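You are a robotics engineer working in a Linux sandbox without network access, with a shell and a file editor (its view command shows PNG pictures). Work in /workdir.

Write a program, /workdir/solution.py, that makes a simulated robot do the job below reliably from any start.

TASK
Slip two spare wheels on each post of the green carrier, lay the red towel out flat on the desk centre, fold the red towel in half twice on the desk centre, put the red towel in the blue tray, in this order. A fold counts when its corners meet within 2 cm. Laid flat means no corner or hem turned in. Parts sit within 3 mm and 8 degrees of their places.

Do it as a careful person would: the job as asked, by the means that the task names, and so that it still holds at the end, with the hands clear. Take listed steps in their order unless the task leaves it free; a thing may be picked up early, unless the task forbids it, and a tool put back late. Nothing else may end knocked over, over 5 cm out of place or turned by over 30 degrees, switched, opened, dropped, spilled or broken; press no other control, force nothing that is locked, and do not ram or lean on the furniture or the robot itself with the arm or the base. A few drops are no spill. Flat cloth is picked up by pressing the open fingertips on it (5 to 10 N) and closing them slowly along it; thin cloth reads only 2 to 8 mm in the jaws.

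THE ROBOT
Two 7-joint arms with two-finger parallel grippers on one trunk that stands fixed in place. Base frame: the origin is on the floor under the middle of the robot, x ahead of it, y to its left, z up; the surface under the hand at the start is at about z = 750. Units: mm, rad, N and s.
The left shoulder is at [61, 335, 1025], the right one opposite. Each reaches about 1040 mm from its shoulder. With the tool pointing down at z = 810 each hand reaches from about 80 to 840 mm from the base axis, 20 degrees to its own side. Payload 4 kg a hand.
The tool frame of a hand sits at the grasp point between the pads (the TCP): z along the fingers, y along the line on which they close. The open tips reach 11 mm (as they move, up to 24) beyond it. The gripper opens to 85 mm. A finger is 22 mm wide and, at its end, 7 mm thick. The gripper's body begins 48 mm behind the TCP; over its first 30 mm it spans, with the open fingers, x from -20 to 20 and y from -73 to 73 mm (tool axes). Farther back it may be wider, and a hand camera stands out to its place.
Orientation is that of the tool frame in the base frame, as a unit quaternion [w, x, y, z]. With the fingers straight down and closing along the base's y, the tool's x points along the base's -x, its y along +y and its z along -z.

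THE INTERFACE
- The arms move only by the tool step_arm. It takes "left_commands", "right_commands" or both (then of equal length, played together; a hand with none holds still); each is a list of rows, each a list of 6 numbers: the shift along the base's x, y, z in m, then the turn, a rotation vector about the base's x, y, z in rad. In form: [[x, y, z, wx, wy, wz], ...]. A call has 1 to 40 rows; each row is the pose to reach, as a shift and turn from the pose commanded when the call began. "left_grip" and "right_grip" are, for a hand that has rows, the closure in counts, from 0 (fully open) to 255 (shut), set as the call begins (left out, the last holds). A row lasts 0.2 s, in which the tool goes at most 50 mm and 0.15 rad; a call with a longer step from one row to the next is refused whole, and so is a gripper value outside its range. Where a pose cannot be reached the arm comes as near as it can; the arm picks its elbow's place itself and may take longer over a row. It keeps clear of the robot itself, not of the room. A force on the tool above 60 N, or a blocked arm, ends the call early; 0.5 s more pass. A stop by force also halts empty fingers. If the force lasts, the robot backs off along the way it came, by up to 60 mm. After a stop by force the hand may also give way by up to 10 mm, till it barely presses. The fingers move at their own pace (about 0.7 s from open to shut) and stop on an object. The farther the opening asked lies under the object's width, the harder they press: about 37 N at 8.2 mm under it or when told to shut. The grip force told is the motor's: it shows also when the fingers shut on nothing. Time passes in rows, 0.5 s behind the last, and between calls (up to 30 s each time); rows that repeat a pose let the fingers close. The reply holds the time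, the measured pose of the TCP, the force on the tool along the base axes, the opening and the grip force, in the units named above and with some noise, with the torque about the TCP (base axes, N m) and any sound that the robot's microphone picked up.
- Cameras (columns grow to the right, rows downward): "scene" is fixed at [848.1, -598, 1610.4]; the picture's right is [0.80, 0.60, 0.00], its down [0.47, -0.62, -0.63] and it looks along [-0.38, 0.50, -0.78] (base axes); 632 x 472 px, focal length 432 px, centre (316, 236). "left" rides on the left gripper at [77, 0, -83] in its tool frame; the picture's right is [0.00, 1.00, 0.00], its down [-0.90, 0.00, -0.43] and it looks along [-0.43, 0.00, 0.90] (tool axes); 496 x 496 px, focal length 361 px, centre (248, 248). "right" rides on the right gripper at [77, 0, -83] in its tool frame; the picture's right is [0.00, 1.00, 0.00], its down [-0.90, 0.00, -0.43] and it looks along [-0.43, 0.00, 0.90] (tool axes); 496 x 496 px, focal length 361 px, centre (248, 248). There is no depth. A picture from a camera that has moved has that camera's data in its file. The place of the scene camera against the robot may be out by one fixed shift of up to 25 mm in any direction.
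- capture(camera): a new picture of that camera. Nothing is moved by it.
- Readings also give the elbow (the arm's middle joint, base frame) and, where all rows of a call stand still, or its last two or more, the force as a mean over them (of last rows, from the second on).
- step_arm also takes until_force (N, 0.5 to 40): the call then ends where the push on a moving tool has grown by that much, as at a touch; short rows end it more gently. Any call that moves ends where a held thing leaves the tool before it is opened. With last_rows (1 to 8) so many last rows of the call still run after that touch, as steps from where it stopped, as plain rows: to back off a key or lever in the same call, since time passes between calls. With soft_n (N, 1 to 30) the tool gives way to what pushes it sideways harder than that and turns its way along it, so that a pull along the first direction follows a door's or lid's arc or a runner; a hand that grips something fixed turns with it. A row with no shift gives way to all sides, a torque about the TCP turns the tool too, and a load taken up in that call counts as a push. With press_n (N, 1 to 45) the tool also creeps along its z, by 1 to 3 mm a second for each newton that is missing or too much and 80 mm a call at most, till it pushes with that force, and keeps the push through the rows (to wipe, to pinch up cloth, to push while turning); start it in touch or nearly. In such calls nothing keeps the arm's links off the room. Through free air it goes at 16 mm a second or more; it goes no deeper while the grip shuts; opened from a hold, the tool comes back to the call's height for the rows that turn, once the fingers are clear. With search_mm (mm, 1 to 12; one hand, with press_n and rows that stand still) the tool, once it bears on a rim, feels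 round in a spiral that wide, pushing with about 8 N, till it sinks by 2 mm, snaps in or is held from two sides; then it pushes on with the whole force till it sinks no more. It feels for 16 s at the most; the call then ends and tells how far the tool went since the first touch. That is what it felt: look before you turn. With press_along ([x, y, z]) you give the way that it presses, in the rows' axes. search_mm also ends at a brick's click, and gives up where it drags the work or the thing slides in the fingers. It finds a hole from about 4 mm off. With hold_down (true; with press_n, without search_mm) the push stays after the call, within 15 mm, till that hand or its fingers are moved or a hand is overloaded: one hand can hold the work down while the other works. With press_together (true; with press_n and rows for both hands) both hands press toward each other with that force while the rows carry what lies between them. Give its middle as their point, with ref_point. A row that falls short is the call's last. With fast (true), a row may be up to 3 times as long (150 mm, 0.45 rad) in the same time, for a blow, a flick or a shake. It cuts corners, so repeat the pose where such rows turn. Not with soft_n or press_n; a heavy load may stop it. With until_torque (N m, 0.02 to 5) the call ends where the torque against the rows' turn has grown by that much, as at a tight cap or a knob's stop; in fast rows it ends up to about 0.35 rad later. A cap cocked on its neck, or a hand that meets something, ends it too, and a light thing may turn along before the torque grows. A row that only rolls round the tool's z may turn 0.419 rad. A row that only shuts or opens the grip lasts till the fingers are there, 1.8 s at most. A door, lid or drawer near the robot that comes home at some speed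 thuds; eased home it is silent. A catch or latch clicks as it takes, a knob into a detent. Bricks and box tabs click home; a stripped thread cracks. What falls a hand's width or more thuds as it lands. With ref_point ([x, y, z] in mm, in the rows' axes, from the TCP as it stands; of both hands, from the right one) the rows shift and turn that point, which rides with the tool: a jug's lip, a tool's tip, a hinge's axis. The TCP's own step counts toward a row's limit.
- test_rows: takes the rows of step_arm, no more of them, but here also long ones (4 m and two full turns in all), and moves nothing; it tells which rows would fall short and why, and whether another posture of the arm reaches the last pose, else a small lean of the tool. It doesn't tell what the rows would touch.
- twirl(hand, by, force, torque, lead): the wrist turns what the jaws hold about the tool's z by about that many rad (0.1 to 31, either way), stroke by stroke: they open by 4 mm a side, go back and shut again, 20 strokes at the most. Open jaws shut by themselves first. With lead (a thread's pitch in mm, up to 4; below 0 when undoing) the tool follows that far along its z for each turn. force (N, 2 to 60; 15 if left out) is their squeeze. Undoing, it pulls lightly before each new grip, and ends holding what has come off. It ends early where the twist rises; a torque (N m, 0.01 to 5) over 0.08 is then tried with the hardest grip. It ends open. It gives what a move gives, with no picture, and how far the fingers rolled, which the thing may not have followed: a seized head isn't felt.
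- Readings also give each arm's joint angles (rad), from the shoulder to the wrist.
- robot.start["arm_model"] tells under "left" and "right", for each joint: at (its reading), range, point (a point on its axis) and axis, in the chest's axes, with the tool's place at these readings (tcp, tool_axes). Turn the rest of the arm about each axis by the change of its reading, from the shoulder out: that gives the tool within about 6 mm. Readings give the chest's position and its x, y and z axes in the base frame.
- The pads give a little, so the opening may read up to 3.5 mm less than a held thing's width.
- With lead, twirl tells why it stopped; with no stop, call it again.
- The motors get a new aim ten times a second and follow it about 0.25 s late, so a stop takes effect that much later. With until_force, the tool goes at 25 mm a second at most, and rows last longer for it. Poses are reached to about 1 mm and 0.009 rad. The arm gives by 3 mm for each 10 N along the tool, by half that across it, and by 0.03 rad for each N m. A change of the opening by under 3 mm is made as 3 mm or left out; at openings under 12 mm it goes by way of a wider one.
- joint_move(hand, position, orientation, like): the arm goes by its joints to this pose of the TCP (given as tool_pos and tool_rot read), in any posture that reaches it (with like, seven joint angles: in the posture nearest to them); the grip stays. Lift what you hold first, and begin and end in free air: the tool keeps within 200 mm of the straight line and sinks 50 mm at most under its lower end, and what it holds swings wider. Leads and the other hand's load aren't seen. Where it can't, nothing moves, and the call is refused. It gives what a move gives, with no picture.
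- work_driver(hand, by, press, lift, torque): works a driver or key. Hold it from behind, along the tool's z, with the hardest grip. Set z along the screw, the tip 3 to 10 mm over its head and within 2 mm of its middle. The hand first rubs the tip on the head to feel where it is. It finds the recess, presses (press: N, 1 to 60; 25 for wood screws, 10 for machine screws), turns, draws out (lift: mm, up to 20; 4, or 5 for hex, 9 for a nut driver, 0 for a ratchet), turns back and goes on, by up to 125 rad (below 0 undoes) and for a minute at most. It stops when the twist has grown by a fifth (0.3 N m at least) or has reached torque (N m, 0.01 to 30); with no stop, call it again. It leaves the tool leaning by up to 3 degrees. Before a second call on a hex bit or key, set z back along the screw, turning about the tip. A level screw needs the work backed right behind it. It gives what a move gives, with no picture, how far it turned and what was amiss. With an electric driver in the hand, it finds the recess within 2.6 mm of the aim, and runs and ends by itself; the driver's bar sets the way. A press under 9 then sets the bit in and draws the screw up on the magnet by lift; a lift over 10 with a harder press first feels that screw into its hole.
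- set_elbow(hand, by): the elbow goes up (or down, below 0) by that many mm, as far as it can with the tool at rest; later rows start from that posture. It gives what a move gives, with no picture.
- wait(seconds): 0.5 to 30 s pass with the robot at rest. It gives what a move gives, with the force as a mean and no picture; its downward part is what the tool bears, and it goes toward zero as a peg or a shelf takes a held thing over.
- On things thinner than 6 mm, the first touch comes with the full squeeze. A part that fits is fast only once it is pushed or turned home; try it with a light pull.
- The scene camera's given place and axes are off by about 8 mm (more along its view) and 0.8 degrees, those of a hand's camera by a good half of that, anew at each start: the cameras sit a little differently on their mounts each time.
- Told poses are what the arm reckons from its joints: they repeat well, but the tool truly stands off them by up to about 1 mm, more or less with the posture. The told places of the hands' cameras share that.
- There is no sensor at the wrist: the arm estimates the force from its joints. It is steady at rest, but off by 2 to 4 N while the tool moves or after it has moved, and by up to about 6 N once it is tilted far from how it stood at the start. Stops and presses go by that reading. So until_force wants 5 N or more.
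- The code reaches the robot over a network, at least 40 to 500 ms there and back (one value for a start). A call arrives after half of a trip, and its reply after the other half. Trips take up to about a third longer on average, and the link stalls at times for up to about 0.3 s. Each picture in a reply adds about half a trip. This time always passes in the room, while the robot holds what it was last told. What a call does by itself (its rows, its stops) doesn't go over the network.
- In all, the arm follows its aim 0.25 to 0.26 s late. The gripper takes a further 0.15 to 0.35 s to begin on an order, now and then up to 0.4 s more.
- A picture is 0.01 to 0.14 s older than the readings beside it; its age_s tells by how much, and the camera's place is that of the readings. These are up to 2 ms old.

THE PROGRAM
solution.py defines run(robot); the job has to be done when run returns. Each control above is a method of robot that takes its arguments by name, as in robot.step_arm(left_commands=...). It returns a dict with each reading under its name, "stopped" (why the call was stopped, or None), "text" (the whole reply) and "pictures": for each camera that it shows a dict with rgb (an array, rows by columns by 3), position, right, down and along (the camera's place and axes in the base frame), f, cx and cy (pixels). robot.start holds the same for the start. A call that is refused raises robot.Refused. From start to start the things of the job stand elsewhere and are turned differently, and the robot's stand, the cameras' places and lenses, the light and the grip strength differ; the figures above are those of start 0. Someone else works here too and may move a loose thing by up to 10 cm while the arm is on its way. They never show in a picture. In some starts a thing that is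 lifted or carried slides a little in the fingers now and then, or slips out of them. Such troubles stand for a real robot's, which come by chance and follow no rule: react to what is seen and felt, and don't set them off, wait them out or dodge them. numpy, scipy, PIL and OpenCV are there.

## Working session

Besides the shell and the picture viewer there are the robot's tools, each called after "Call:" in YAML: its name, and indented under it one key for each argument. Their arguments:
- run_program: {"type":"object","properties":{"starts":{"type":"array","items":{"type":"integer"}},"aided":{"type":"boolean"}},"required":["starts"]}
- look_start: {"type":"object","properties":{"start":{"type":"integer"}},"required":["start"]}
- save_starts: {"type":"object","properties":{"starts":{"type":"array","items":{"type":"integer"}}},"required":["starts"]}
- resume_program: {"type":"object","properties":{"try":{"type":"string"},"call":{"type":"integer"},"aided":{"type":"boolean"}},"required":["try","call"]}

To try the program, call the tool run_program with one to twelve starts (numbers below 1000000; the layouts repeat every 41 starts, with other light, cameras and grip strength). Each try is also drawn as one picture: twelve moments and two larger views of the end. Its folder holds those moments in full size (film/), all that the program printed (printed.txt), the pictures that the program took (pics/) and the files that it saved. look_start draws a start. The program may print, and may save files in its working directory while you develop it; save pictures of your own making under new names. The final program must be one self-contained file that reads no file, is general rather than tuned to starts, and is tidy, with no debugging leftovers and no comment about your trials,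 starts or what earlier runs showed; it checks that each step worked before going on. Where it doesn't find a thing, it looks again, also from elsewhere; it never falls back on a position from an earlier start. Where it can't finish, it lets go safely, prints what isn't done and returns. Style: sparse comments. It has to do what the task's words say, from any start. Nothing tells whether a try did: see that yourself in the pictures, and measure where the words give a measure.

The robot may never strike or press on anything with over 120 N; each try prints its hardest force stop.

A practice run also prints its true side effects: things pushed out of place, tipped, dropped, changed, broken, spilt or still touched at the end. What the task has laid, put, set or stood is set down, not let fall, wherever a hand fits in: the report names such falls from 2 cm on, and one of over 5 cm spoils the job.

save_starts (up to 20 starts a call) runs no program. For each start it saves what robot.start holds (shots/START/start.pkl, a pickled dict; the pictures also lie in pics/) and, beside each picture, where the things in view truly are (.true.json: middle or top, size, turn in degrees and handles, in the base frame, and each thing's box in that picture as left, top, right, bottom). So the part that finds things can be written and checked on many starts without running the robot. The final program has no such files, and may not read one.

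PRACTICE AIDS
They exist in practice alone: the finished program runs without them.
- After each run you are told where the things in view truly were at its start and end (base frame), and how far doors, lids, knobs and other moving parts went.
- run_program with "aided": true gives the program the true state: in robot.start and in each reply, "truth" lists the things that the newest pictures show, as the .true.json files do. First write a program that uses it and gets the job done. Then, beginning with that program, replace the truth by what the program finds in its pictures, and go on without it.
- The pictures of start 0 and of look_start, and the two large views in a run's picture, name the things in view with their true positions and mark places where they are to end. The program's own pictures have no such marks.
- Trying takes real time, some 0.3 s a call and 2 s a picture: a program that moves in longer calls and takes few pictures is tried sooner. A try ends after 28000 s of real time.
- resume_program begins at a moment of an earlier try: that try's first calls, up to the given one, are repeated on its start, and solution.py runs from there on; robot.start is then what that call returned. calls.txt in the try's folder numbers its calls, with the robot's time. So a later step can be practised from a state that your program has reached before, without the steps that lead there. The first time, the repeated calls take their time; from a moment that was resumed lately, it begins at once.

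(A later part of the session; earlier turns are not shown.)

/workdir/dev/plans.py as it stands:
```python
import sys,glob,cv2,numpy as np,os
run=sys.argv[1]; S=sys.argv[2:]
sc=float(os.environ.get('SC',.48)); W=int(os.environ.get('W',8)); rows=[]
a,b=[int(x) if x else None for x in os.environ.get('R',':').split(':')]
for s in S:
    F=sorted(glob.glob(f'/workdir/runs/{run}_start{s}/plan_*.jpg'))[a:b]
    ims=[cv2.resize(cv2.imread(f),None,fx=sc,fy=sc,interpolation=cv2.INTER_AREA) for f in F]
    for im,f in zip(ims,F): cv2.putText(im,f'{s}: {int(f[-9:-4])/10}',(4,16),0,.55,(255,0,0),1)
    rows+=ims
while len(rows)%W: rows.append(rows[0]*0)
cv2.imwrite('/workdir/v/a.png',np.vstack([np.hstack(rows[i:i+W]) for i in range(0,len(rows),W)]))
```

Call:
run_program:
  starts: [5,26,46,30,31,32,33,34,35,36,37,38]
  aided: true

```text
start 5: the program ran to its end; ended at 585 s after 294 calls; force stops 0; side effects: none; picture: runs/049_start5/film.png
truly, at the start (base frame, mm): green wheel carrier middle [301.0, -746.0, 789.0], turned -135.0 degrees; white-rimmed spare wheel middle [182.0, -586.0, 766.0], turned -162.0 degrees; white-rimmed spare wheel middle [163.0, -668.0, 768.0], turned -135.0 degrees; white-rimmed spare wheel middle [305.0, -629.0, 767.0], turned 136.0 degrees; white-rimmed spare wheel middle [218.0, -723.0, 768.0], turned -135.0 degrees; red towel middle [459.0, -464.0, 769.0], its own corners [[468.0, -439.0, 753.0], [350.0, -452.0, 753.0], [481.0, -593.0, 753.0], [544.0, -352.0, 753.0]], 29% lying open; desk centre top [513.0, -499.0, 750.0], turned -135.0 degrees; pit tray top [708.0, -215.0, 754.0], turned -135.0 degrees; small plywood board middle [247.0, -693.0, 753.0], turned -135.0 degrees; wheel nut middle [283.0, -870.0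, 780.0], turned -115.0 degrees; wheel nut middle [251.0, -902.0, 780.0], turned -165.0 degrees; hub carrier middle [285.0, -871.0, 766.0], turned -115.0 degrees; hub carrier middle [252.0, -904.0, 766.0], turned -165.0 degrees; model shock absorber middle [213.0, -942.0, 757.0], turned -135.0 degrees; drive shaft middle [380.0, -861.0, 753.0], turned -139.0 degrees
truly, at the end (base frame, mm): green wheel carrier middle [301.0, -746.0, 789.0], turned -135.0 degrees; white-rimmed spare wheel middle [182.0, -586.0, 766.0], turned -162.0 degrees; white-rimmed spare wheel middle [163.0, -668.0, 768.0], turned -135.0 degrees; white-rimmed spare wheel middle [305.0, -629.0, 767.0], turned 136.0 degrees; white-rimmed spare wheel middle [218.0, -723.0, 768.0], turned -135.0 degrees; red towel middle [734.0, -226.0, 779.0], its own corners [[726.0, -290.0, 762.0], [717.0, -314.0, 762.0], [723.0, -310.0, 757.0], [739.0, -268.0, 762.0]], 18% lying open; desk centre top [513.0, -499.0, 750.0], turned -135.0 degrees; pit tray top [708.0, -215.0, 754.0], turned -135.0 degrees; blue tray middle [708.0, -215.0, 765.0], turned -135.0 degrees; small screwdriver middle [884.0, -369.0, 758.0], turned -38.0 degrees; 3 mm silver hex key middle [899.0, -320.0, 751.0], turned -55.0 degrees
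truly, parts that move: shock absorber rod slides from 0 (shut) to 11 (open) mm: -0 at the start, -0 to -0 on the way, -0 at the end; right suspension arm turns from 0 (shut) to 22 (open) degrees: -0 at the start, -0 to -0 on the way, -0 at the end; crown gear turns from 0 (shut) to 360 (open) degrees: -0 at the start, -0 to -0 on the way, -0 at the end; parts scale tare button slides from 0 (shut) to 2 (open) mm: -0 at the start, -0 to -0 on the way, -0 at the end
END 584.7

start 26: the program ran to its end; ended at 894 s after 410 calls; force stops 0; side effects: none; picture: runs/049_start26/film.png
truly, at the start (base frame, mm): green wheel carrier middle [294.0, -819.0, 788.0], turned 48.0 degrees; white-rimmed spare wheel middle [251.0, -588.0, 766.0], turned -116.0 degrees; white-rimmed spare wheel middle [178.0, -688.0, 768.0], turned -50.0 degrees; white-rimmed spare wheel middle [369.0, -697.0, 768.0], turned 180.0 degrees; white-rimmed spare wheel middle [253.0, -758.0, 768.0], turned -135.0 degrees; red towel middle [493.0, -527.0, 768.0], its own corners [[509.0, -500.0, 753.0], [394.0, -458.0, 756.0], [484.0, -667.0, 754.0], [632.0, -461.0, 753.0]], 33% lying open; desk centre top [548.0, -534.0, 750.0], turned -135.0 degrees; pit tray top [716.0, -279.0, 754.0], turned -142.0 degrees; small plywood board middle [283.0, -728.0, 753.0], turned -135.0 degrees; wheel nut middle [318.0, -905.0, 780.0], turned -115.0 degrees; wheel nut middle [287.0, -937.0, 780.0], turned -165.0 degrees; hub carrier middle [321.0, -906.0, 766.0], turned -115.0 degrees; hub carrier middle [287.0, -940.0, 766.0], turned -165.0 degrees; model shock absorber middle [249.0, -977.0, 757.0], turned -135.0 degrees; shock absorber rod middle [267.0, -995.0, 757.0], slid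 to -0.0 (shut 0.0, open 11.0); model shock absorber middle [224.0, -1002.0, 757.0], turned -135.0 degrees
truly, at the end (base frame, mm): white-rimmed spare wheel middle [251.0, -588.0, 766.0], turned -116.0 degrees; white-rimmed spare wheel middle [178.0, -688.0, 768.0], turned -50.0 degrees; white-rimmed spare wheel middle [373.0, -687.0, 766.0], turned -149.0 degrees; white-rimmed spare wheel middle [253.0, -758.0, 768.0], turned -135.0 degrees; red towel middle [517.0, -532.0, 768.0], its own corners [[649.0, -703.0, 753.0], [544.0, -528.0, 753.0], [462.0, -558.0, 753.0], [391.0, -530.0, 753.0]], 32% lying open; desk centre top [548.0, -534.0, 750.0], turned -135.0 degrees; pit tray top [716.0, -279.0, 754.0], turned -142.0 degrees; black screw middle [732.0, -753.0, 752.0], turned 131.0 degrees; black screw middle [750.0, -735.0, 752.0], turned 131.0 degrees; gearbox cover middle [641.0, -827.0, 761.0], turned 131.0 degrees; black screw middle [766.0, -719.0, 752.0], turned 131.0 degrees; black screw middle [778.0, -711.0, 752.0], turned 85.0 degrees; 2 mm black hex key middle [796.0, -618.0, 751.0], turned -147.0 degrees; right suspension arm middle [857.0, -759.0, 779.0], turned to -0.0 degrees (shut 0.0, open 22.0); model car chassis middle [758.0, -929.0, 766.0], turned 136.0 degrees; drive cup middle [909.0, -652.0, 756.0], turned 2.0 degrees
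truly, parts that move: shock absorber rod slides from 0 (shut) to 11 (open) mm: -0 at the start, -0 to -0 on the way, -0 at the end; right suspension arm turns from 0 (shut) to 22 (open) degrees: -0 at the start, -0 to -0 on the way, -0 at the end
Not done: the towel does not lie flat
END 894.3

start 46: the program ran to its end; ended at 925 s after 390 calls; force stops 0; side effects: none; picture: runs/049_start46/film.png
truly, at the start (base frame, mm): green wheel carrier middle [301.0, -746.0, 789.0], turned -135.0 degrees; white-rimmed spare wheel middle [182.0, -586.0, 766.0], turned -162.0 degrees; white-rimmed spare wheel middle [163.0, -667.0, 768.0], turned -135.0 degrees; white-rimmed spare wheel middle [305.0, -629.0, 767.0], turned 136.0 degrees; white-rimmed spare wheel middle [218.0, -723.0, 768.0], turned -135.0 degrees; red towel middle [459.0, -464.0, 769.0], its own corners [[468.0, -439.0, 753.0], [350.0, -452.0, 753.0], [481.0, -593.0, 753.0], [544.0, -352.0, 753.0]], 29% lying open; desk centre top [513.0, -498.0, 750.0], turned -135.0 degrees; pit tray top [708.0, -215.0, 754.0], turned -135.0 degrees
truly, at the end (base frame, mm): green wheel carrier middle [301.0, -746.0, 789.0], turned -135.0 degrees; white-rimmed spare wheel middle [182.0, -586.0, 766.0], turned -162.0 degrees; white-rimmed spare wheel middle [163.0, -667.0, 768.0], turned -135.0 degrees; white-rimmed spare wheel middle [305.0, -629.0, 767.0], turned 136.0 degrees; white-rimmed spare wheel middle [218.0, -723.0, 768.0], turned -135.0 degrees; red towel middle [499.0, -475.0, 760.0], its own corners [[546.0, -561.0, 754.0], [646.0, -649.0, 753.0], [429.0, -510.0, 754.0], [400.0, -294.0, 707.0]], 52% lying open; desk centre top [513.0, -498.0, 750.0], turned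 -135.0 degrees; pit tray top [708.0, -215.0, 754.0], turned -135.0 degrees; black screw middle [697.0, -718.0, 752.0], turned 131.0 degrees; black screw middle [715.0, -700.0, 752.0], turned 131.0 degrees; black screw middle [730.0, -683.0, 752.0], turned 131.0 degrees; black screw middle [743.0, -676.0, 752.0], turned 85.0 degrees; gearbox cover middle [606.0, -791.0, 761.0], turned 131.0 degrees; 2 mm black hex key middle [760.0, -583.0, 751.0], turned -147.0 degrees; drive cup middle [874.0, -616.0, 756.0], turned 2.0 degrees; thread lock tube middle [896.0, -488.0, 756.0], turned -6.0 degrees
truly, parts that move: shock absorber rod slides from 0 (shut) to 11 (open) mm: -0 at the start, -0 to -0 on the way, -0 at the end
Not done: the towel does not lie flat
END 925.2

start 30: the program ran to its end; ended at 497 s after 296 calls; force stops 0; side effects: none; picture: runs/049_start30/film.png
truly, at the start (base frame, mm): green wheel carrier middle [640.0, -315.0, 789.0], turned -90.0 degrees; white-rimmed spare wheel middle [463.0, -256.0, 768.0], turned -162.0 degrees; white-rimmed spare wheel middle [464.0, -374.0, 768.0], turned 20.0 degrees; white-rimmed spare wheel middle [565.0, -273.0, 768.0], turned -90.0 degrees; white-rimmed spare wheel middle [538.0, -402.0, 767.0], turned 104.0 degrees; red towel middle [600.0, -12.0, 773.0], its own corners [[597.0, -2.0, 752.0], [526.0, -96.0, 759.0], [682.0, -17.0, 771.0], [510.0, 89.0, 755.0]], 26% lying open; desk centre top [615.0, 10.0, 750.0], turned -90.0 degrees; pit tray top [548.0, 281.0, 754.0], turned -85.0 degrees; small plywood board middle [565.0, -315.0, 753.0], turned -90.0 degrees; blue tray middle [548.0, 281.0, 765.0], turned -85.0 degrees; wheel nut middle [715.0, -415.0, 780.0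], turned -70.0 degrees; wheel nut middle [715.0, -460.0, 780.0], turned -120.0 degrees; hub carrier middle [718.0, -414.0, 766.0], turned -70.0 degrees; hub carrier middle [717.0, -462.0, 766.0], turned -120.0 degrees; drive shaft middle [778.0, -340.0, 753.0], turned -94.0 degrees
truly, at the end (base frame, mm): green wheel carrier middle [640.0, -315.0, 789.0], turned -90.0 degrees; white-rimmed spare wheel middle [463.0, -256.0, 768.0], turned -162.0 degrees; white-rimmed spare wheel middle [464.0, -374.0, 768.0], turned 20.0 degrees; white-rimmed spare wheel middle [565.0, -273.0, 768.0], turned -90.0 degrees; white-rimmed spare wheel middle [538.0, -402.0, 767.0], turned 104.0 degrees; red towel middle [551.0, 282.0, 771.0], its own corners [[597.0, 330.0, 757.0], [647.0, 325.0, 765.0], [640.0, 346.0, 757.0], [608.0, 351.0, 757.0]], 24% lying open; desk centre top [615.0, 10.0, 750.0], turned -90.0 degrees; pit tray top [549.0, 281.0, 754.0], turned -85.0 degrees; blue tray middle [549.0, 281.0, 765.0], turned -85.0 degrees; small plywood board middle [565.0, -315.0, 753.0], turned -90.0 degrees; small screwdriver middle [786.0, 364.0, 758.0], turned 7.0 degrees; hub carrier middle [717.0, -462.0, 766.0], turned -120.0 degrees; model shock absorber middle [717.0, -515.0, 757.0], turned -90.0 degrees; hub carrier middle [718.0, -414.0, 766.0], turned -70.0 degrees; model shock absorber middle [716.0, -550.0, 757.0], turned -90.0 degrees; 3 mm silver hex key middle [762.0, 409.0, 751.0], turned -10.0 degrees
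truly, parts that move: shock absorber rod slides from 0 (shut) to 11 (open) mm: -0 at the start, -0 to -0 on the way, -0 at the end; right suspension arm turns from 0 (shut) to 22 (open) degrees: -0 at the start, -0 to -0 on the way, -0 at the end
END 497.0

start 31: the program ran to its end; ended at 469 s after 260 calls; force stops 0; side effects: none; picture: runs/049_start31/film.png
truly, at the start (base frame, mm): green wheel carrier middle [590.0, -365.0, 789.0], turned -90.0 degrees; white-rimmed spare wheel middle [437.0, -323.0, 768.0], turned -90.0 degrees; white-rimmed spare wheel middle [418.0, -427.0, 768.0], turned -66.0 degrees; white-rimmed spare wheel middle [515.0, -323.0, 768.0], turned -90.0 degrees; white-rimmed spare wheel middle [515.0, -407.0, 768.0], turned -90.0 degrees; red towel middle [526.0, -52.0, 770.0], its own corners [[518.0, -32.0, 753.0], [444.0, -127.0, 756.0], [652.0, -109.0, 753.0], [488.0, 92.0, 753.0]], 29% lying open; desk centre top [565.0, -40.0, 750.0], turned -90.0 degrees; pit tray top [510.0, 287.0, 754.0], turned -91.0 degrees; small plywood board middle [515.0, -365.0, 753.0], turned -90.0 degrees; wheel nut middle [665.0, -465.0, 780.0], turned -70.0 degrees; 2 mm black hex key middle [800.0, 75.0, 751.0], turned -102.0 degrees; wheel nut middle [665.0, -510.0, 780.0], turned -120.0 degrees; hub carrier middle [668.0, -464.0, 766.0], turned -70.0 degrees; blue tray middle [510.0, 287.0, 765.0], turned -91.0 degrees; hub carrier middle [667.0, -512.0, 766.0], turned -120.0 degrees; drive shaft middle [728.0, -390.0, 753.0], turned -94.0 degrees
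truly, at the end (base frame, mm): green wheel carrier middle [590.0, -365.0, 789.0], turned -90.0 degrees; white-rimmed spare wheel middle [437.0, -323.0, 768.0], turned -90.0 degrees; white-rimmed spare wheel middle [418.0, -427.0, 768.0], turned -66.0 degrees; white-rimmed spare wheel middle [515.0, -323.0, 768.0], turned -90.0 degrees; white-rimmed spare wheel middle [515.0, -407.0, 768.0], turned -90.0 degrees; red towel middle [531.0, 300.0, 776.0], its own corners [[586.0, 340.0, 757.0], [614.0, 340.0, 763.0], [585.0, 336.0, 762.0], [564.0, 325.0, 762.0]], 20% lying open; desk centre top [565.0, -40.0, 750.0], turned -90.0 degrees; pit tray top [511.0, 287.0, 754.0], turned -91.0 degrees; blue tray middle [511.0, 287.0, 765.0], turned -91.0 degrees; small plywood board middle [515.0, -365.0, 753.0], turned -90.0 degrees; hub carrier middle [668.0, -464.0, 766.0], turned -70.0 degrees; hub carrier middle [667.0, -512.0, 766.0], turned -120.0 degrees; model shock absorber middle [666.0, -565.0, 757.0], turned -90.0 degrees; small screwdriver middle [735.0, 314.0, 758.0], turned 7.0 degrees; model shock absorber middle [666.0, -600.0, 757.0], turned -90.0 degrees; 3 mm silver hex key middle [712.0, 359.0, 751.0], turned -10.0 degrees
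truly, parts that move: tester knob turns from 0 (shut) to 135 (open) degrees: 45 at the start, 45 to 45 on the way, 45 at the end; right suspension arm turns from 0 (shut) to 22 (open) degrees: -0 at the start, -0 to -0 on the way, -0 at the end; pinion shaft turns from 0 (shut) to 360 (open) degrees: -0 at the start, -0 to -0 on the way, -0 at the end; crown gear turns from 0 (shut) to 360 (open) degrees: -0 at the start, -0 to -0 on the way, -0 at the end
END 468.2

start 32: the program ran to its end; ended at 432 s after 237 calls; force stops 0; side effects: none; picture: runs/049_start32/film.png
truly, at the start (base frame, mm): green wheel carrier middle [645.0, -282.0, 787.0], turned -90.0 degrees; white-rimmed spare wheel middle [471.0, -286.0, 768.0], turned -129.0 degrees; white-rimmed spare wheel middle [494.0, -441.0, 768.0], turned -91.0 degrees; white-rimmed spare wheel middle [565.0, -323.0, 768.0], turned -90.0 degrees; white-rimmed spare wheel middle [566.0, -450.0, 767.0], turned -119.0 degrees; red towel middle [578.0, -66.0, 768.0], its own corners [[569.0, -36.0, 753.0], [463.0, -94.0, 757.0], [684.0, -167.0, 753.0], [603.0, 77.0, 753.0]], 33% lying open; desk centre top [615.0, -40.0, 750.0], turned -90.0 degrees; pit tray top [558.0, 259.0, 754.0], turned -86.0 degrees; small plywood board middle [565.0, -365.0, 753.0], turned -90.0 degrees; blue tray middle [558.0, 259.0, 765.0], turned -86.0 degrees; hub carrier middle [718.0, -464.0, 766.0], turned -70.0 degrees
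truly, at the end (base frame, mm): green wheel carrier middle [645.0, -282.0, 787.0], turned -90.0 degrees; white-rimmed spare wheel middle [471.0, -286.0, 768.0], turned -129.0 degrees; white-rimmed spare wheel middle [494.0, -441.0, 768.0], turned -91.0 degrees; white-rimmed spare wheel middle [565.0, -323.0, 768.0], turned -90.0 degrees; white-rimmed spare wheel middle [566.0, -450.0, 767.0], turned -119.0 degrees; red towel middle [562.0, 269.0, 770.0], its own corners [[640.0, 341.0, 757.0], [649.0, 346.0, 763.0], [652.0, 331.0, 770.0], [632.0, 281.0, 756.0]], 24% lying open; desk centre top [615.0, -40.0, 750.0], turned -90.0 degrees; pit tray top [558.0, 259.0, 754.0], turned -86.0 degrees; blue tray middle [558.0, 259.0, 765.0], turned -86.0 degrees; small plywood board middle [565.0, -365.0, 753.0], turned -90.0 degrees; small screwdriver middle [785.0, 314.0, 758.0], turned 7.0 degrees; 3 mm silver hex key middle [762.0, 359.0, 751.0], turned -10.0 degrees; hub carrier middle [718.0, -464.0, 766.0], turned -70.0 degrees; hub carrier middle [717.0, -512.0, 766.0], turned -120.0 degrees
truly, parts that move: shock absorber rod slides from 0 (shut) to 11 (open) mm: -0 at the start, -0 to -0 on the way, -0 at the end; right suspension arm turns from 0 (shut) to 22 (open) degrees: -0 at the start, -0 to -0 on the way, -0 at the end
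END 432.0

start 33: the program ran to its end; ended at 659 s after 325 calls; force stops 0; side effects: none; picture: runs/049_start33/film.png
truly, at the start (base frame, mm): green wheel carrier middle [731.0, -354.0, 788.0], turned 72.0 degrees; white-rimmed spare wheel middle [510.0, -278.0, 767.0], turned 4.0 degrees; white-rimmed spare wheel middle [509.0, -438.0, 768.0], turned 171.0 degrees; white-rimmed spare wheel middle [606.0, -293.0, 768.0], turned 83.0 degrees; white-rimmed spare wheel middle [615.0, -407.0, 768.0], turned -90.0 degrees; red towel middle [656.0, -80.0, 769.0], its own corners [[634.0, -50.0, 753.0], [571.0, -163.0, 758.0], [776.0, -135.0, 753.0], [597.0, 46.0, 766.0]], 28% lying open; desk centre top [665.0, -40.0, 750.0], turned -90.0 degrees; pit tray top [608.0, 318.0, 754.0], turned -89.0 degrees; small plywood board middle [615.0, -365.0, 753.0], turned -90.0 degrees; blue tray middle [608.0, 318.0, 765.0], turned -89.0 degrees; wheel nut middle [765.0, -465.0, 780.0], turned -70.0 degrees
truly, at the end (base frame, mm): green wheel carrier middle [731.0, -354.0, 788.0], turned 72.0 degrees; white-rimmed spare wheel middle [510.0, -278.0, 767.0], turned 4.0 degrees; white-rimmed spare wheel middle [509.0, -438.0, 768.0], turned 171.0 degrees; white-rimmed spare wheel middle [606.0, -293.0, 768.0], turned 83.0 degrees; white-rimmed spare wheel middle [615.0, -407.0, 768.0], turned -90.0 degrees; red towel middle [615.0, 323.0, 767.0], its own corners [[715.0, 386.0, 764.0], [700.0, 385.0, 763.0], [702.0, 383.0, 758.0], [713.0, 367.0, 776.0]], 26% lying open; desk centre top [665.0, -40.0, 750.0], turned -90.0 degrees; pit tray top [608.0, 318.0, 754.0], turned -89.0 degrees; blue tray middle [608.0, 318.0, 765.0], turned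 -89.0 degrees; small plywood board middle [615.0, -365.0, 753.0], turned -90.0 degrees; small screwdriver middle [835.0, 314.0, 758.0], turned 7.0 degrees; 3 mm silver hex key middle [812.0, 359.0, 751.0], turned -10.0 degrees
truly, parts that move: right suspension arm turns from 0 (shut) to 22 (open) degrees: -0 at the start, -0 to -0 on the way, -0 at the end; parts scale tare button slides from 0 (shut) to 2 (open) mm: -0 at the start, -0 to -0 on the way, -0 at the end; pinion shaft turns from 0 (shut) to 360 (open) degrees: -0 at the start, -0 to -0 on the way, -0 at the end; crown gear turns from 0 (shut) to 360 (open) degrees: -0 at the start, -0 to -0 on the way, -0 at the end
END 658.7

start 34: the program ran to its end; ended at 1271 s after 643 calls; force stops 0; side effects: none; picture: runs/049_start34/film.png
truly, at the start (base frame, mm): green wheel carrier middle [747.0, -184.0, 789.0], turned -87.0 degrees; white-rimmed spare wheel middle [593.0, -149.0, 768.0], turned -87.0 degrees; white-rimmed spare wheel middle [607.0, -280.0, 766.0], turned 166.0 degrees; white-rimmed spare wheel middle [671.0, -146.0, 768.0], turned -87.0 degrees; white-rimmed spare wheel middle [674.0, -229.0, 768.0], turned -87.0 degrees; red towel middle [719.0, 49.0, 770.0], its own corners [[717.0, 60.0, 753.0], [604.0, 34.0, 759.0], [823.0, -43.0, 753.0], [715.0, 180.0, 761.0]], 29% lying open; desk centre top [715.0, 110.0, 750.0], turned -90.0 degrees; pit tray top [653.0, 479.0, 754.0], turned -96.0 degrees; small plywood board middle [672.0, -188.0, 753.0], turned -87.0 degrees; wheel nut middle [815.0, -315.0, 780.0], turned -70.0 degrees; wheel nut middle [815.0, -360.0, 780.0], turned -120.0 degrees
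truly, at the end (base frame, mm): green wheel carrier middle [747.0, -184.0, 789.0], turned -87.0 degrees; white-rimmed spare wheel middle [593.0, -149.0, 768.0], turned -87.0 degrees; white-rimmed spare wheel middle [607.0, -280.0, 766.0], turned 166.0 degrees; white-rimmed spare wheel middle [671.0, -146.0, 768.0], turned -87.0 degrees; white-rimmed spare wheel middle [674.0, -229.0, 768.0], turned -87.0 degrees; red towel middle [737.0, 122.0, 754.0], its own corners [[541.0, 246.0, 753.0], [541.0, 72.0, 753.0], [936.0, 70.0, 753.0], [929.0, 244.0, 757.0]], 80% lying open; pit tray top [654.0, 478.0, 754.0], turned -96.0 degrees; 2 mm black hex key middle [950.0, 225.0, 751.0], turned -102.0 degrees; gearbox cover middle [988.0, -32.0, 761.0], turned 176.0 degrees; black screw middle [1000.0, 85.0, 752.0], turned 176.0 degrees; black screw middle [1003.0, 147.0, 752.0], turned 130.0 degrees; black screw middle [1000.0, 111.0, 752.0], turned 176.0 degrees; black screw middle [1000.0, 133.0, 752.0], turned 176.0 degrees; drive cup middle [1054.0, 282.0, 756.0], turned 47.0 degrees; thread lock tube middle [979.0, 388.0, 756.0], turned 39.0 degrees; white cap middle [960.0, 411.0, 758.0], turned 39.0 degrees
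truly, parts that move: shock absorber rod slides from 0 (shut) to 11 (open) mm: -0 at the start, -0 to -0 on the way, -0 at the end; tester knob turns from 0 (shut) to 135 (open) degrees: 45 at the start, 45 to 45 on the way, 45 at the end; right suspension arm turns from 0 (shut) to 22 (open) degrees: -0 at the start, -0 to -0 on the way, -0 at the end; crown gear turns from 0 (shut) to 360 (open) degrees: -0 at the start, -0 to -0 on the way, -0 at the end; pinion shaft turns from 0 (shut) to 360 (open) degrees: -0 at the start, -0 to -0 on the way, -0 at the end; parts scale tare button slides from 0 (shut) to 2 (open) mm: -0 at the start, -0 to -0 on the way, -0 at the end
Not done: the towel does not lie flat
END 1270.9

start 35: the program ran to its end; ended at 945 s after 451 calls; force stops 0; side effects: none; picture: runs/049_start35/film.png
truly, at the start (base frame, mm): green wheel carrier middle [687.0, -275.0, 786.0], turned -13.0 degrees; white-rimmed spare wheel middle [519.0, -196.0, 768.0], turned -152.0 degrees; white-rimmed spare wheel middle [461.0, -356.0, 766.0], turned -173.0 degrees; white-rimmed spare wheel middle [603.0, -176.0, 766.0], turned -113.0 degrees; white-rimmed spare wheel middle [565.0, -307.0, 768.0], turned -90.0 degrees; red towel middle [646.0, 31.0, 769.0], its own corners [[643.0, 65.0, 753.0], [529.0, 22.0, 757.0], [731.0, -47.0, 753.0], [700.0, 168.0, 753.0]], 29% lying open; desk centre top [615.0, 60.0, 750.0], turned -90.0 degrees; pit tray top [559.0, 418.0, 754.0], turned -90.0 degrees; small plywood board middle [565.0, -265.0, 753.0], turned -90.0 degrees; blue tray middle [559.0, 418.0, 765.0], turned -90.0 degrees
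truly, at the end (base frame, mm): green wheel carrier middle [687.0, -275.0, 786.0], turned -13.0 degrees; white-rimmed spare wheel middle [519.0, -196.0, 768.0], turned -152.0 degrees; white-rimmed spare wheel middle [461.0, -356.0, 766.0], turned -173.0 degrees; white-rimmed spare wheel middle [603.0, -176.0, 766.0], turned -113.0 degrees; white-rimmed spare wheel middle [565.0, -307.0, 768.0], turned -90.0 degrees; red towel middle [617.0, 21.0, 754.0], its own corners [[419.0, 145.0, 756.0], [479.0, -113.0, 760.0], [810.0, -110.0, 755.0], [812.0, 153.0, 756.0]], 93% lying open; desk centre top [615.0, 60.0, 750.0], turned -90.0 degrees; pit tray top [559.0, 418.0, 754.0], turned -90.0 degrees; 2 mm black hex key middle [850.0, 175.0, 751.0], turned -102.0 degrees; gearbox cover middle [888.0, -82.0, 761.0], turned 176.0 degrees; black screw middle [903.0, 97.0, 752.0], turned 130.0 degrees; black screw middle [900.0, 83.0, 752.0], turned 176.0 degrees; black screw middle [900.0, 60.0, 752.0], turned 176.0 degrees; black screw middle [900.0, 35.0, 752.0], turned 176.0 degrees; right suspension arm middle [992.0, 119.0, 779.0], turned to -0.0 degrees (shut 0.0, open 22.0); drive cup middle [954.0, 232.0, 756.0], turned 47.0 degrees
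truly, parts that move: tester switch slides from 0 (shut) to 10 (open) mm: 0 at the start, 0 to 0 on the way, 0 at the end; shock absorber rod slides from 0 (shut) to 11 (open) mm: -0 at the start, -0 to -0 on the way, -0 at the end; right suspension arm turns from 0 (shut) to 22 (open) degrees: -0 at the start, -0 to -0 on the way, -0 at the end
Not done: the towel does not lie flat
END 945.1

start 36: the program ran to its end; ended at 866 s after 430 calls; force stops 0; side effects: none; picture: runs/049_start36/film.png
truly, at the start (base frame, mm): green wheel carrier middle [687.0, -145.0, 786.0], turned 167.0 degrees; white-rimmed spare wheel middle [487.0, -173.0, 768.0], turned -90.0 degrees; white-rimmed spare wheel middle [461.0, -272.0, 768.0], turned 177.0 degrees; white-rimmed spare wheel middle [565.0, -173.0, 768.0], turned -90.0 degrees; white-rimmed spare wheel middle [625.0, -302.0, 767.0], turned 43.0 degrees; red towel middle [594.0, 111.0, 769.0], its own corners [[591.0, 139.0, 753.0], [485.0, 103.0, 754.0], [664.0, -7.0, 753.0], [651.0, 248.0, 753.0]], 31% lying open; desk centre top [615.0, 110.0, 750.0], turned -90.0 degrees; pit tray top [548.0, 399.0, 754.0], turned -87.0 degrees; blue tray middle [548.0, 399.0, 765.0], turned -87.0 degrees; small plywood board middle [565.0, -215.0, 753.0], turned -90.0 degrees; small screwdriver middle [786.0, 464.0, 758.0], turned 7.0 degrees
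truly, at the end (base frame, mm): green wheel carrier middle [687.0, -145.0, 786.0], turned 167.0 degrees; white-rimmed spare wheel middle [487.0, -173.0, 768.0], turned -90.0 degrees; white-rimmed spare wheel middle [461.0, -272.0, 768.0], turned 177.0 degrees; white-rimmed spare wheel middle [565.0, -173.0, 768.0], turned -90.0 degrees; white-rimmed spare wheel middle [625.0, -302.0, 767.0], turned 43.0 degrees; red towel middle [620.0, 183.0, 762.0], its own corners [[699.0, 256.0, 758.0], [717.0, 235.0, 763.0], [734.0, 227.0, 760.0], [722.0, 243.0, 753.0]], 29% lying open; desk centre top [615.0, 110.0, 750.0], turned -90.0 degrees; pit tray top [548.0, 398.0, 754.0], turned -87.0 degrees; blue tray middle [548.0, 398.0, 765.0], turned -87.0 degrees
truly, parts that move: shock absorber rod slides from 0 (shut) to 11 (open) mm: -0 at the start, -0 to -0 on the way, -0 at the end; tester knob turns from 0 (shut) to 135 (open) degrees: 45 at the start, 45 to 45 on the way, 45 at the end; right suspension arm turns from 0 (shut) to 22 (open) degrees: -0 at the start, -0 to -0 on the way, -0 at the end; pinion shaft turns from 0 (shut) to 360 (open) degrees: -0 at the start, -0 to -0 on the way, -0 at the end; parts scale tare button slides from 0 (shut) to 2 (open) mm: -0 at the start, -0 to -0 on the way, -0 at the end; crown gear turns from 0 (shut) to 360 (open) degrees: -0 at the start, -0 to -0 on the way, -0 at the end
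END 866.2

start 37: the program ran to its end; ended at 685 s after 359 calls; force stops 0; side effects: none; picture: runs/049_start37/film.png
truly, at the start (base frame, mm): green wheel carrier middle [736.0, -316.0, 787.0], turned 21.0 degrees; white-rimmed spare wheel middle [531.0, -244.0, 768.0], turned 46.0 degrees; white-rimmed spare wheel middle [518.0, -347.0, 768.0], turned -160.0 degrees; white-rimmed spare wheel middle [615.0, -273.0, 768.0], turned -90.0 degrees; white-rimmed spare wheel middle [607.0, -389.0, 768.0], turned 129.0 degrees; red towel middle [610.0, 5.0, 768.0], its own corners [[602.0, 49.0, 753.0], [499.0, -20.0, 756.0], [712.0, -101.0, 753.0], [637.0, 146.0, 753.0]], 33% lying open; desk centre top [665.0, 10.0, 750.0], turned -90.0 degrees; pit tray top [599.0, 354.0, 754.0], turned -92.0 degrees; blue tray middle [599.0, 354.0, 765.0], turned -92.0 degrees; small plywood board middle [615.0, -315.0, 753.0], turned -90.0 degrees
truly, at the end (base frame, mm): green wheel carrier middle [736.0, -316.0, 787.0], turned 21.0 degrees; white-rimmed spare wheel middle [531.0, -244.0, 768.0], turned 46.0 degrees; white-rimmed spare wheel middle [518.0, -347.0, 768.0], turned -160.0 degrees; white-rimmed spare wheel middle [615.0, -273.0, 768.0], turned -90.0 degrees; white-rimmed spare wheel middle [607.0, -389.0, 768.0], turned 129.0 degrees; red towel middle [591.0, 351.0, 768.0], its own corners [[658.0, 431.0, 757.0], [672.0, 427.0, 762.0], [668.0, 414.0, 770.0], [632.0, 415.0, 757.0]], 26% lying open; desk centre top [665.0, 10.0, 750.0], turned -90.0 degrees; pit tray top [599.0, 354.0, 754.0], turned -92.0 degrees; blue tray middle [599.0, 354.0, 765.0], turned -92.0 degrees; small plywood board middle [615.0, -315.0, 753.0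], turned -90.0 degrees; small screwdriver middle [835.0, 364.0, 758.0], turned 7.0 degrees; 3 mm silver hex key middle [812.0, 409.0, 751.0], turned -10.0 degrees
truly, parts that move: tester knob turns from 0 (shut) to 135 (open) degrees: 45 at the start, 45 to 45 on the way, 45 at the end; right suspension arm turns from 0 (shut) to 22 (open) degrees: -0 at the start, -0 to -0 on the way, -0 at the end; parts scale tare button slides from 0 (shut) to 2 (open) mm: -0 at the start, -0 to -0 on the way, -0 at the end; pinion shaft turns from 0 (shut) to 360 (open) degrees: -0 at the start, -0 to -0 on the way, -0 at the end; crown gear turns from 0 (shut) to 360 (open) degrees: -0 at the start, -0 to -0 on the way, -0 at the end
END 684.3

start 38: the program ran to its end; ended at 581 s after 298 calls; force stops 0; side effects: none; picture: runs/049_start38/film.png
truly, at the start (base frame, mm): green wheel carrier middle [716.0, -325.0, 789.0], turned -94.0 degrees; white-rimmed spare wheel middle [566.0, -273.0, 768.0], turned -94.0 degrees; white-rimmed spare wheel middle [561.0, -357.0, 768.0], turned -94.0 degrees; white-rimmed spare wheel middle [644.0, -278.0, 768.0], turned -94.0 degrees; white-rimmed spare wheel middle [637.0, -386.0, 768.0], turned 103.0 degrees; red towel middle [761.0, -7.0, 770.0], its own corners [[756.0, 18.0, 753.0], [658.0, -53.0, 757.0], [866.0, -93.0, 753.0], [750.0, 137.0, 760.0]], 28% lying open; desk centre top [715.0, 10.0, 750.0], turned -90.0 degrees; pit tray top [649.0, 374.0, 754.0], turned -90.0 degrees; small plywood board middle [641.0, -320.0, 753.0], turned -94.0 degrees
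truly, at the end (base frame, mm): green wheel carrier middle [716.0, -325.0, 789.0], turned -94.0 degrees; white-rimmed spare wheel middle [566.0, -273.0, 768.0], turned -94.0 degrees; white-rimmed spare wheel middle [561.0, -357.0, 768.0], turned -94.0 degrees; white-rimmed spare wheel middle [644.0, -278.0, 768.0], turned -94.0 degrees; white-rimmed spare wheel middle [637.0, -386.0, 768.0], turned 103.0 degrees; red towel middle [665.0, 33.0, 756.0], its own corners [[773.0, 157.0, 753.0], [744.0, -114.0, 760.0], [752.0, -101.0, 764.0], [762.0, 167.0, 765.0]], 52% lying open; desk centre top [715.0, 10.0, 750.0], turned -90.0 degrees; pit tray top [649.0, 374.0, 754.0], turned -90.0 degrees; small plywood board middle [641.0, -320.0, 753.0], turned -94.0 degrees; gearbox cover middle [988.0, -132.0, 761.0], turned 176.0 degrees; 2 mm black hex key middle [950.0, 125.0, 751.0], turned -102.0 degrees; drive shaft middle [878.0, -340.0, 753.0], turned -94.0 degrees; drive shaft middle [900.0, -340.0, 753.0], turned -84.0 degrees; hub carrier middle [818.0, -414.0, 766.0], turned -70.0 degrees
truly, parts that move: shock absorber rod slides from 0 (shut) to 11 (open) mm: -0 at the start, -0 to -0 on the way, -0 at the end; tester knob turns from 0 (shut) to 135 (open) degrees: 45 at the start, 45 to 45 on the way, 45 at the end; right suspension arm turns from 0 (shut) to 22 (open) degrees: -0 at the start, -0 to -0 on the way, -0 at the end; crown gear turns from 0 (shut) to 360 (open) degrees: -0 at the start, -0 to -0 on the way, -0 at the end; parts scale tare button slides from 0 (shut) to 2 (open) mm: -0 at the start, -0 to -0 on the way, -0 at the end; pinion shaft turns from 0 (shut) to 360 (open) degrees: -0 at the start, -0 to -0 on the way, -0 at the end
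END 580.8
```

```bash
cd /workdir; W=12 SC=.3 python dev/plans.py 049 34 35; cp v/a.png v/b.png; W=12 SC=.3 python dev/plans.py 049 26 46; for s in 34 35; do echo == $s; grep "^choose\|^pinched\|^taut\|^laid\|^placed\|SHORT\|verdict" runs/049_start$s/log.txt | sed 's/choose \[[^]]*\]//; s/[(),]//g; s/\.[0-9][0-9]*//g' | tr -d "'" | awk '/^ \{/{printf "\n"} {printf "%s ", $0}' | cut -c1-260 | tr -s ' '; done
```

```text
== 34

 {left: [781 124 ] [-14 -20. ] -0 0 right: [805 -28] [ 11 -30. ] -0 0} pinched {left: 4 right: 3} taut 157 [4 [1 -4 0] 3 [0 6 -0]] laid [4 3] {left: 476 right: 401} 
 {left: [655 307] [47 0. ] 74 0 right: [567 85] [-100 0. ] -90 0} pinched {left: 3 right: 4} taut 242 [3 [0 -2 0] 4 [-0 3 -0]] laid [3 4] {left: 481 right: 420} placed [ 33 140 27 -138] [ 422 130 420 -142] 97 pinched {left: 3 right: 5} pinched {lef
 {left: [588 444] [147 0. ] 74 0} pinched {left: 4} laid [3] {left: 462} 
 {left: [670 179 ] [109 0. ] 74 0 right: [826 28] [-11 -50. ] -75 0} pinched {left: 4 right: 3} taut 298 [3 [0 -1 -0] 3 [0 1 -1]] laid [3 3] {left: 483 right: 430} 
 {left: [684 244 ] [79 0. ] 74 0} pinched {left: 0} 
 {left: [678 241] [89 0. ] 74 0} pinched {left: 0} 
 {left: [665 237] [112 0. ] 89 0} pinched {left: 3} laid [0] {left: 462} 
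 {left: [684 164] [-45 0. ] -0 0 right: [531 84] [-86 0. ] -0 0} pinched {left: 4 right: 2} 
 {left: [690 163] [40 0. ] 89 0 right: [603 60] [-39 0. ] -0 0} pinched {left: 6 right: 3} taut 209 [0 [1 -1 -1] 3 [0 0 -1]] laid [0 3] {left: 479 right: 413} 
 {left: [558 54 ] [81 10. ] 89 0 right: [687 -37] [-36 -10. ] -90 0} pinched {left: 7 right: 7} taut 181 [7 [-0 -5 0] 6 [1 7 -2]] laid [6 5] {left: 477 right: 407} 
 {left: [672 112] [115 0. ] 89 0} pinched {left: 3} laid [3] {left: 462} 
 {left: [562 122] [112 0. ] 74 0} pinched {left: 7} laid [7] {left: 462} 
 {left: [659 119 ] [61 0. ] 74 0 right: [642 15] [-68 10. ] -75 0} pinched {left: 4 right: 7} taut 142 [3 [1 -7 0] 7 [1 8 -1]] laid [3 7] {left: 475 right: 398} 
 {left: [574 221] [80 0. ] 89 0 right: [558 84] [-76 0. ] -75 0} pinched {left: 4 right: 3} taut 166 [4 [0 -4 -0] 3 [2 3 -0]] laid [4 4] {left: 476 right: 403} 
 {left: [561 188] [95 0. ] 89 0 right: [564 33] [-65 0. ] -75 0} pinched {left: 3 right: 6} taut 157 [3 [1 -6 -1] 6 [0 6 -1]] laid [3 6] {left: 476 right: 401} 
 {left: [557 164] [94 0. ] 89 0 right: [572 10] [-67 0. ] -75 0} pinched {left: 3 right: 3} taut 169 [3 [2 -5 -1] 3 [0 5 -1]] laid [3 3] {left: 476 right: 404} 
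 {left: [568 178] [97 0. ] 89 0 right: [593 11] [-62 0. ] -75 0} pinched {left: 3 right: 8} taut 170 [3 [2 -5 0] 7 [1 5 -1]] laid [3 7] {left: 477 right: 404} 
 {left: [559 169] [97 0. ] 89 0 right: [577 -0] [-62 0. ] -75 0} pinched {left: 4 right: 7} taut 173 [4 [1 -6 -1] 7 [1 6 -0]] laid [4 6] {left: 477 right: 405} 
 {left: [562 213] [87 0. ] 89 0 right: [563 42] [-82 0. ] -90 0} pinched {left: 2 right: 5} taut 187 [2 [1 -4 -0] 5 [0 3 -0]] laid [2 4] {left: 478 right: 408} 
 {left: [545 162] [96 0. ] 89 0 right: [572 -19] [-87 0. ] -90 0} pinched {left: 4 right: 4} taut 187 [4 [2 -5 -0] 4 [1 3 -0]] laid [4 4] {left: 478 right: 408} 
 {left: [558 225] [87 0. ] 89 0 right: [555 39] [-71 0. ] -75 0} pinched {left: 3 right: 7} taut 187 [3 [2 -3 -1] 6 [1 3 -0]] laid [3 6] {left: 478 right: 408} 
 {left: [552 182 ] [95 0. ] 89 0 right: [574 0] [-80 0. ] -90 0} pinched {left: 4 right: 8} taut 188 [3 [2 -4 -1] 7 [1 2 -0]] laid [3 7] {left: 478 right: 408} 
 {left: [558 222] [90 0. ] 89 0 right: [564 38] [-89 0. ] -90 0} pinched {left: 3 right: 8} taut 185 [3 [2 -3 -1] 7 [0 4 -1]] laid [3 6] {left: 477 right: 408} 
 {left: [551 197] [79 0. ] 74 0 right: [572 7] [-68 0. ] -75 0} pinched {left: 3 right: 7} taut 190 [3 [0 -3 -0] 7 [1 3 -1]] laid [3 6] {left: 478 right: 409} 
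 {left: [564 227] [89 0. ] 89 0 right: [562 37] [-69 0. ] -75 0} pinched {left: 3 right: 7} taut 189 [3 [2 -4 -0] 7 [1 3 -0]] laid [3 6] {left: 478 right: 409} 
 {left: [554 180] [97 0. ] 89 0 right: [576 -3] [-82 0. ] -90 0} pinched {left: 4 right: 8} taut 185 [3 [1 -5 -3] 8 [2 4 -1]] laid [3 8] {left: 478 right: 408} 
== 35

 {left: [695 141] [35 0. ] 90 0 right: [550 23] [-98 0. ] -74 0} pinched {left: 4 right: 5} taut 258 [4 [0 0 2] 4 [-0 -0 0]] laid [4 4] {left: 567 right: 558} 
 {left: [552 -40 ] [101 0. ] 75 0 right: [ 787 -101] [ -0 -20. ] -89 0} pinched {left: 0 right: 10} 
 {left: [561 -39 ] [99 0. ] 75 0 right: [783 -96] [ 22 -20. ] -74 0} pinched {left: 4 right: 7} taut 222 [3 [0 -0 -0] 5 [0 1 1]] laid [3 5] {left: 564 right: 553} 
 {left: [458 130] [94 0. ] 90 0 right: [ 493 -106] [-80 0. ] -89 0} pinched {left: 4 right: 4} taut 239 [4 [0 1 0] 4 [0 1 1]] laid [4 4] {left: 566 right: 555} 
 {left: [806 140] [ 1 -20. ] 0 0 right: [ 801 -100] [ -4 -20. ] 0 0} pinched {left: 6 right: 7} taut 216 [4 [2 -4 1] 4 [-2 2 -0]] laid [4 4] {left: 563 right: 552} 
 {left: [802 136] [ 0 -20. ] 0 0 right: [800 -92] [ 3 -20. ] 0 0} pinched {left: 5 right: 4} taut 215 [4 [1 -1 -1] 4 [0 0 0]] laid [4 4] {left: 563 right: 552} 
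 {left: [801 135] [ 2 -20. ] 0 0 right: [800 -92] [ 9 -20. ] 0 0} pinched {left: 4 right: 4} taut 215 [4 [1 -0 1] 4 [-1 0 1]] laid [4 4] {left: 563 right: 552} 
 {left: [802 134] [ -0 -20. ] 0 0 right: [798 -92] [ 4 -20. ] 0 0} pinched {left: 5 right: 4} taut 214 [4 [0 -0 1] 4 [0 0 0]] laid [4 4] {left: 563 right: 552} 
 {left: [801 136] [ 0 -20. ] 0 0 right: [799 -90] [ 3 -20. ] 0 0} pinched {left: 4 right: 4} taut 215 [4 [1 -3 0] 4 [0 1 -1]] laid [4 4] {left: 563 right: 552} 
 {left: [801 135] [ 0 -20. ] 0 0 right: [798 -92] [ 0 -20. ] 0 0} pinched {left: 4 right: 4} taut 215 [4 [0 -1 -0] 4 [-1 2 0]] laid [4 4] {left: 563 right: 552} 
 {left: [801 134 ] [ -0 -20. ] 0 0 right: [800 -92] [ 0 -20. ] 0 0} pinched {left: 5 right: 4} taut 215 [4 [2 -2 -1] 4 [0 1 -0]] laid [4 4] {left: 563 right: 552} 
 {left: [801 134] [ 0 -20. ] 0 0 right: [799 -93] [ 6 -20. ] 0 0} pinched {left: 4 right: 4} taut 215 [4 [1 -1 -1] 4 [2 3 0]] laid [4 4] {left: 563 right: 552} 
 {left: [803 133] [ -1 -20. ] 0 0 right: [799 -91] [ 10 -20. ] 0 0} pinched {left: 4 right: 4} taut 215 [4 [-0 -1 2] 4 [-0 0 -0]] laid [4 4] {left: 563 right: 552} 
 {left: [801 135] [ -1 -20. ] 0 0 right: [797 -91] [ 2 -20. ] 0 0} pinched {left: 6 right: 4} taut 216 [6 [1 -3 -1] 4 [0 2 0]] laid [5 4] {left: 563 right: 552} 
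 {left: [801 134] [ 5 -20. ] 0 0 right: [800 -92] [ 5 -20. ] 0 0} pinched {left: 4 right: 4} taut 215 [4 [1 -0 -1] 4 [1 1 -2]] laid [4 4] {left: 563 right: 552} 
 {left: [802 133] [ -2 -20. ] 0 0 right: [799 -92] [ 1 -20. ] 0 0} pinched {left: 4 right: 5} taut 214 [4 [2 0 1] 4 [0 0 1]] laid [4 4] {left: 563 right: 552} 
 {left: [802 134] [ 1 -20. ] 0 0 right: [800 -91] [ 10 -20. ] 0 0} pinched {left: 4 right: 4} taut 216 [4 [0 -0 -0] 4 [-0 1 0]] laid [4 4] {left: 563 right: 552} 
 {left: [801 133] [ -0 -20. ] 0 0 right: [797 -91] [ 1 -20. ] 0 0} pinched {left: 4 right: 5} taut 215 [4 [-0 -2 -1] 4 [0 4 0]] laid [4 4] {left: 563 right: 552} 
 {left: [804 135] [ 0 -20. ] 0 0 right: [800 -91] [ 3 -20. ] 0 0} pinched {left: 4 right: 4} taut 216 [4 [1 -0 -0] 4 [-2 3 1]] laid [4 4] {left: 563 right: 552} 
 {left: [803 134] [ 0 -20. ] 0 0 right: [799 -92] [ 0 -20. ] 0 0} pinched {left: 4 right: 6} taut 216 [4 [1 -1 -0] 4 [-1 2 1]] laid [4 4] {left: 563 right: 552} 
 {left: [801 134] [ -0 -20. ] 0 0 right: [801 -93] [ 0 -20. ] 0 0} pinched {left: 5 right: 4} taut 215 [4 [0 -0 2] 4 [-3 2 -1]] laid [4 4] {left: 563 right: 552} 
 {left: [802 135] [ 0 -20. ] 0 0 right: [802 -93] [ 3 -20. ] 0 0} pinched {left: 4 right: 4} taut 214 [4 [0 -0 -1] 4 [0 2 1]] laid [4 4] {left: 563 right: 552} 
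 {left: [802 134] [ 2 -20. ] 0 0 right: [799 -92] [ 4 -20. ] 0 0} pinched {left: 4 right: 5} taut 215 [4 [0 -0 0] 4 [-1 1 2]] laid [4 4] {left: 563 right: 552} 
 {left: [800 133] [ 2 -20. ] 0 0 right: [799 -93 ] [ 4. -20.] 0 0} pinched {left: 4 right: 4} taut 214 [4 [2 -2 1] 4 [-0 -0 -1]] laid [4 4] {left: 563 right: 552} 
```

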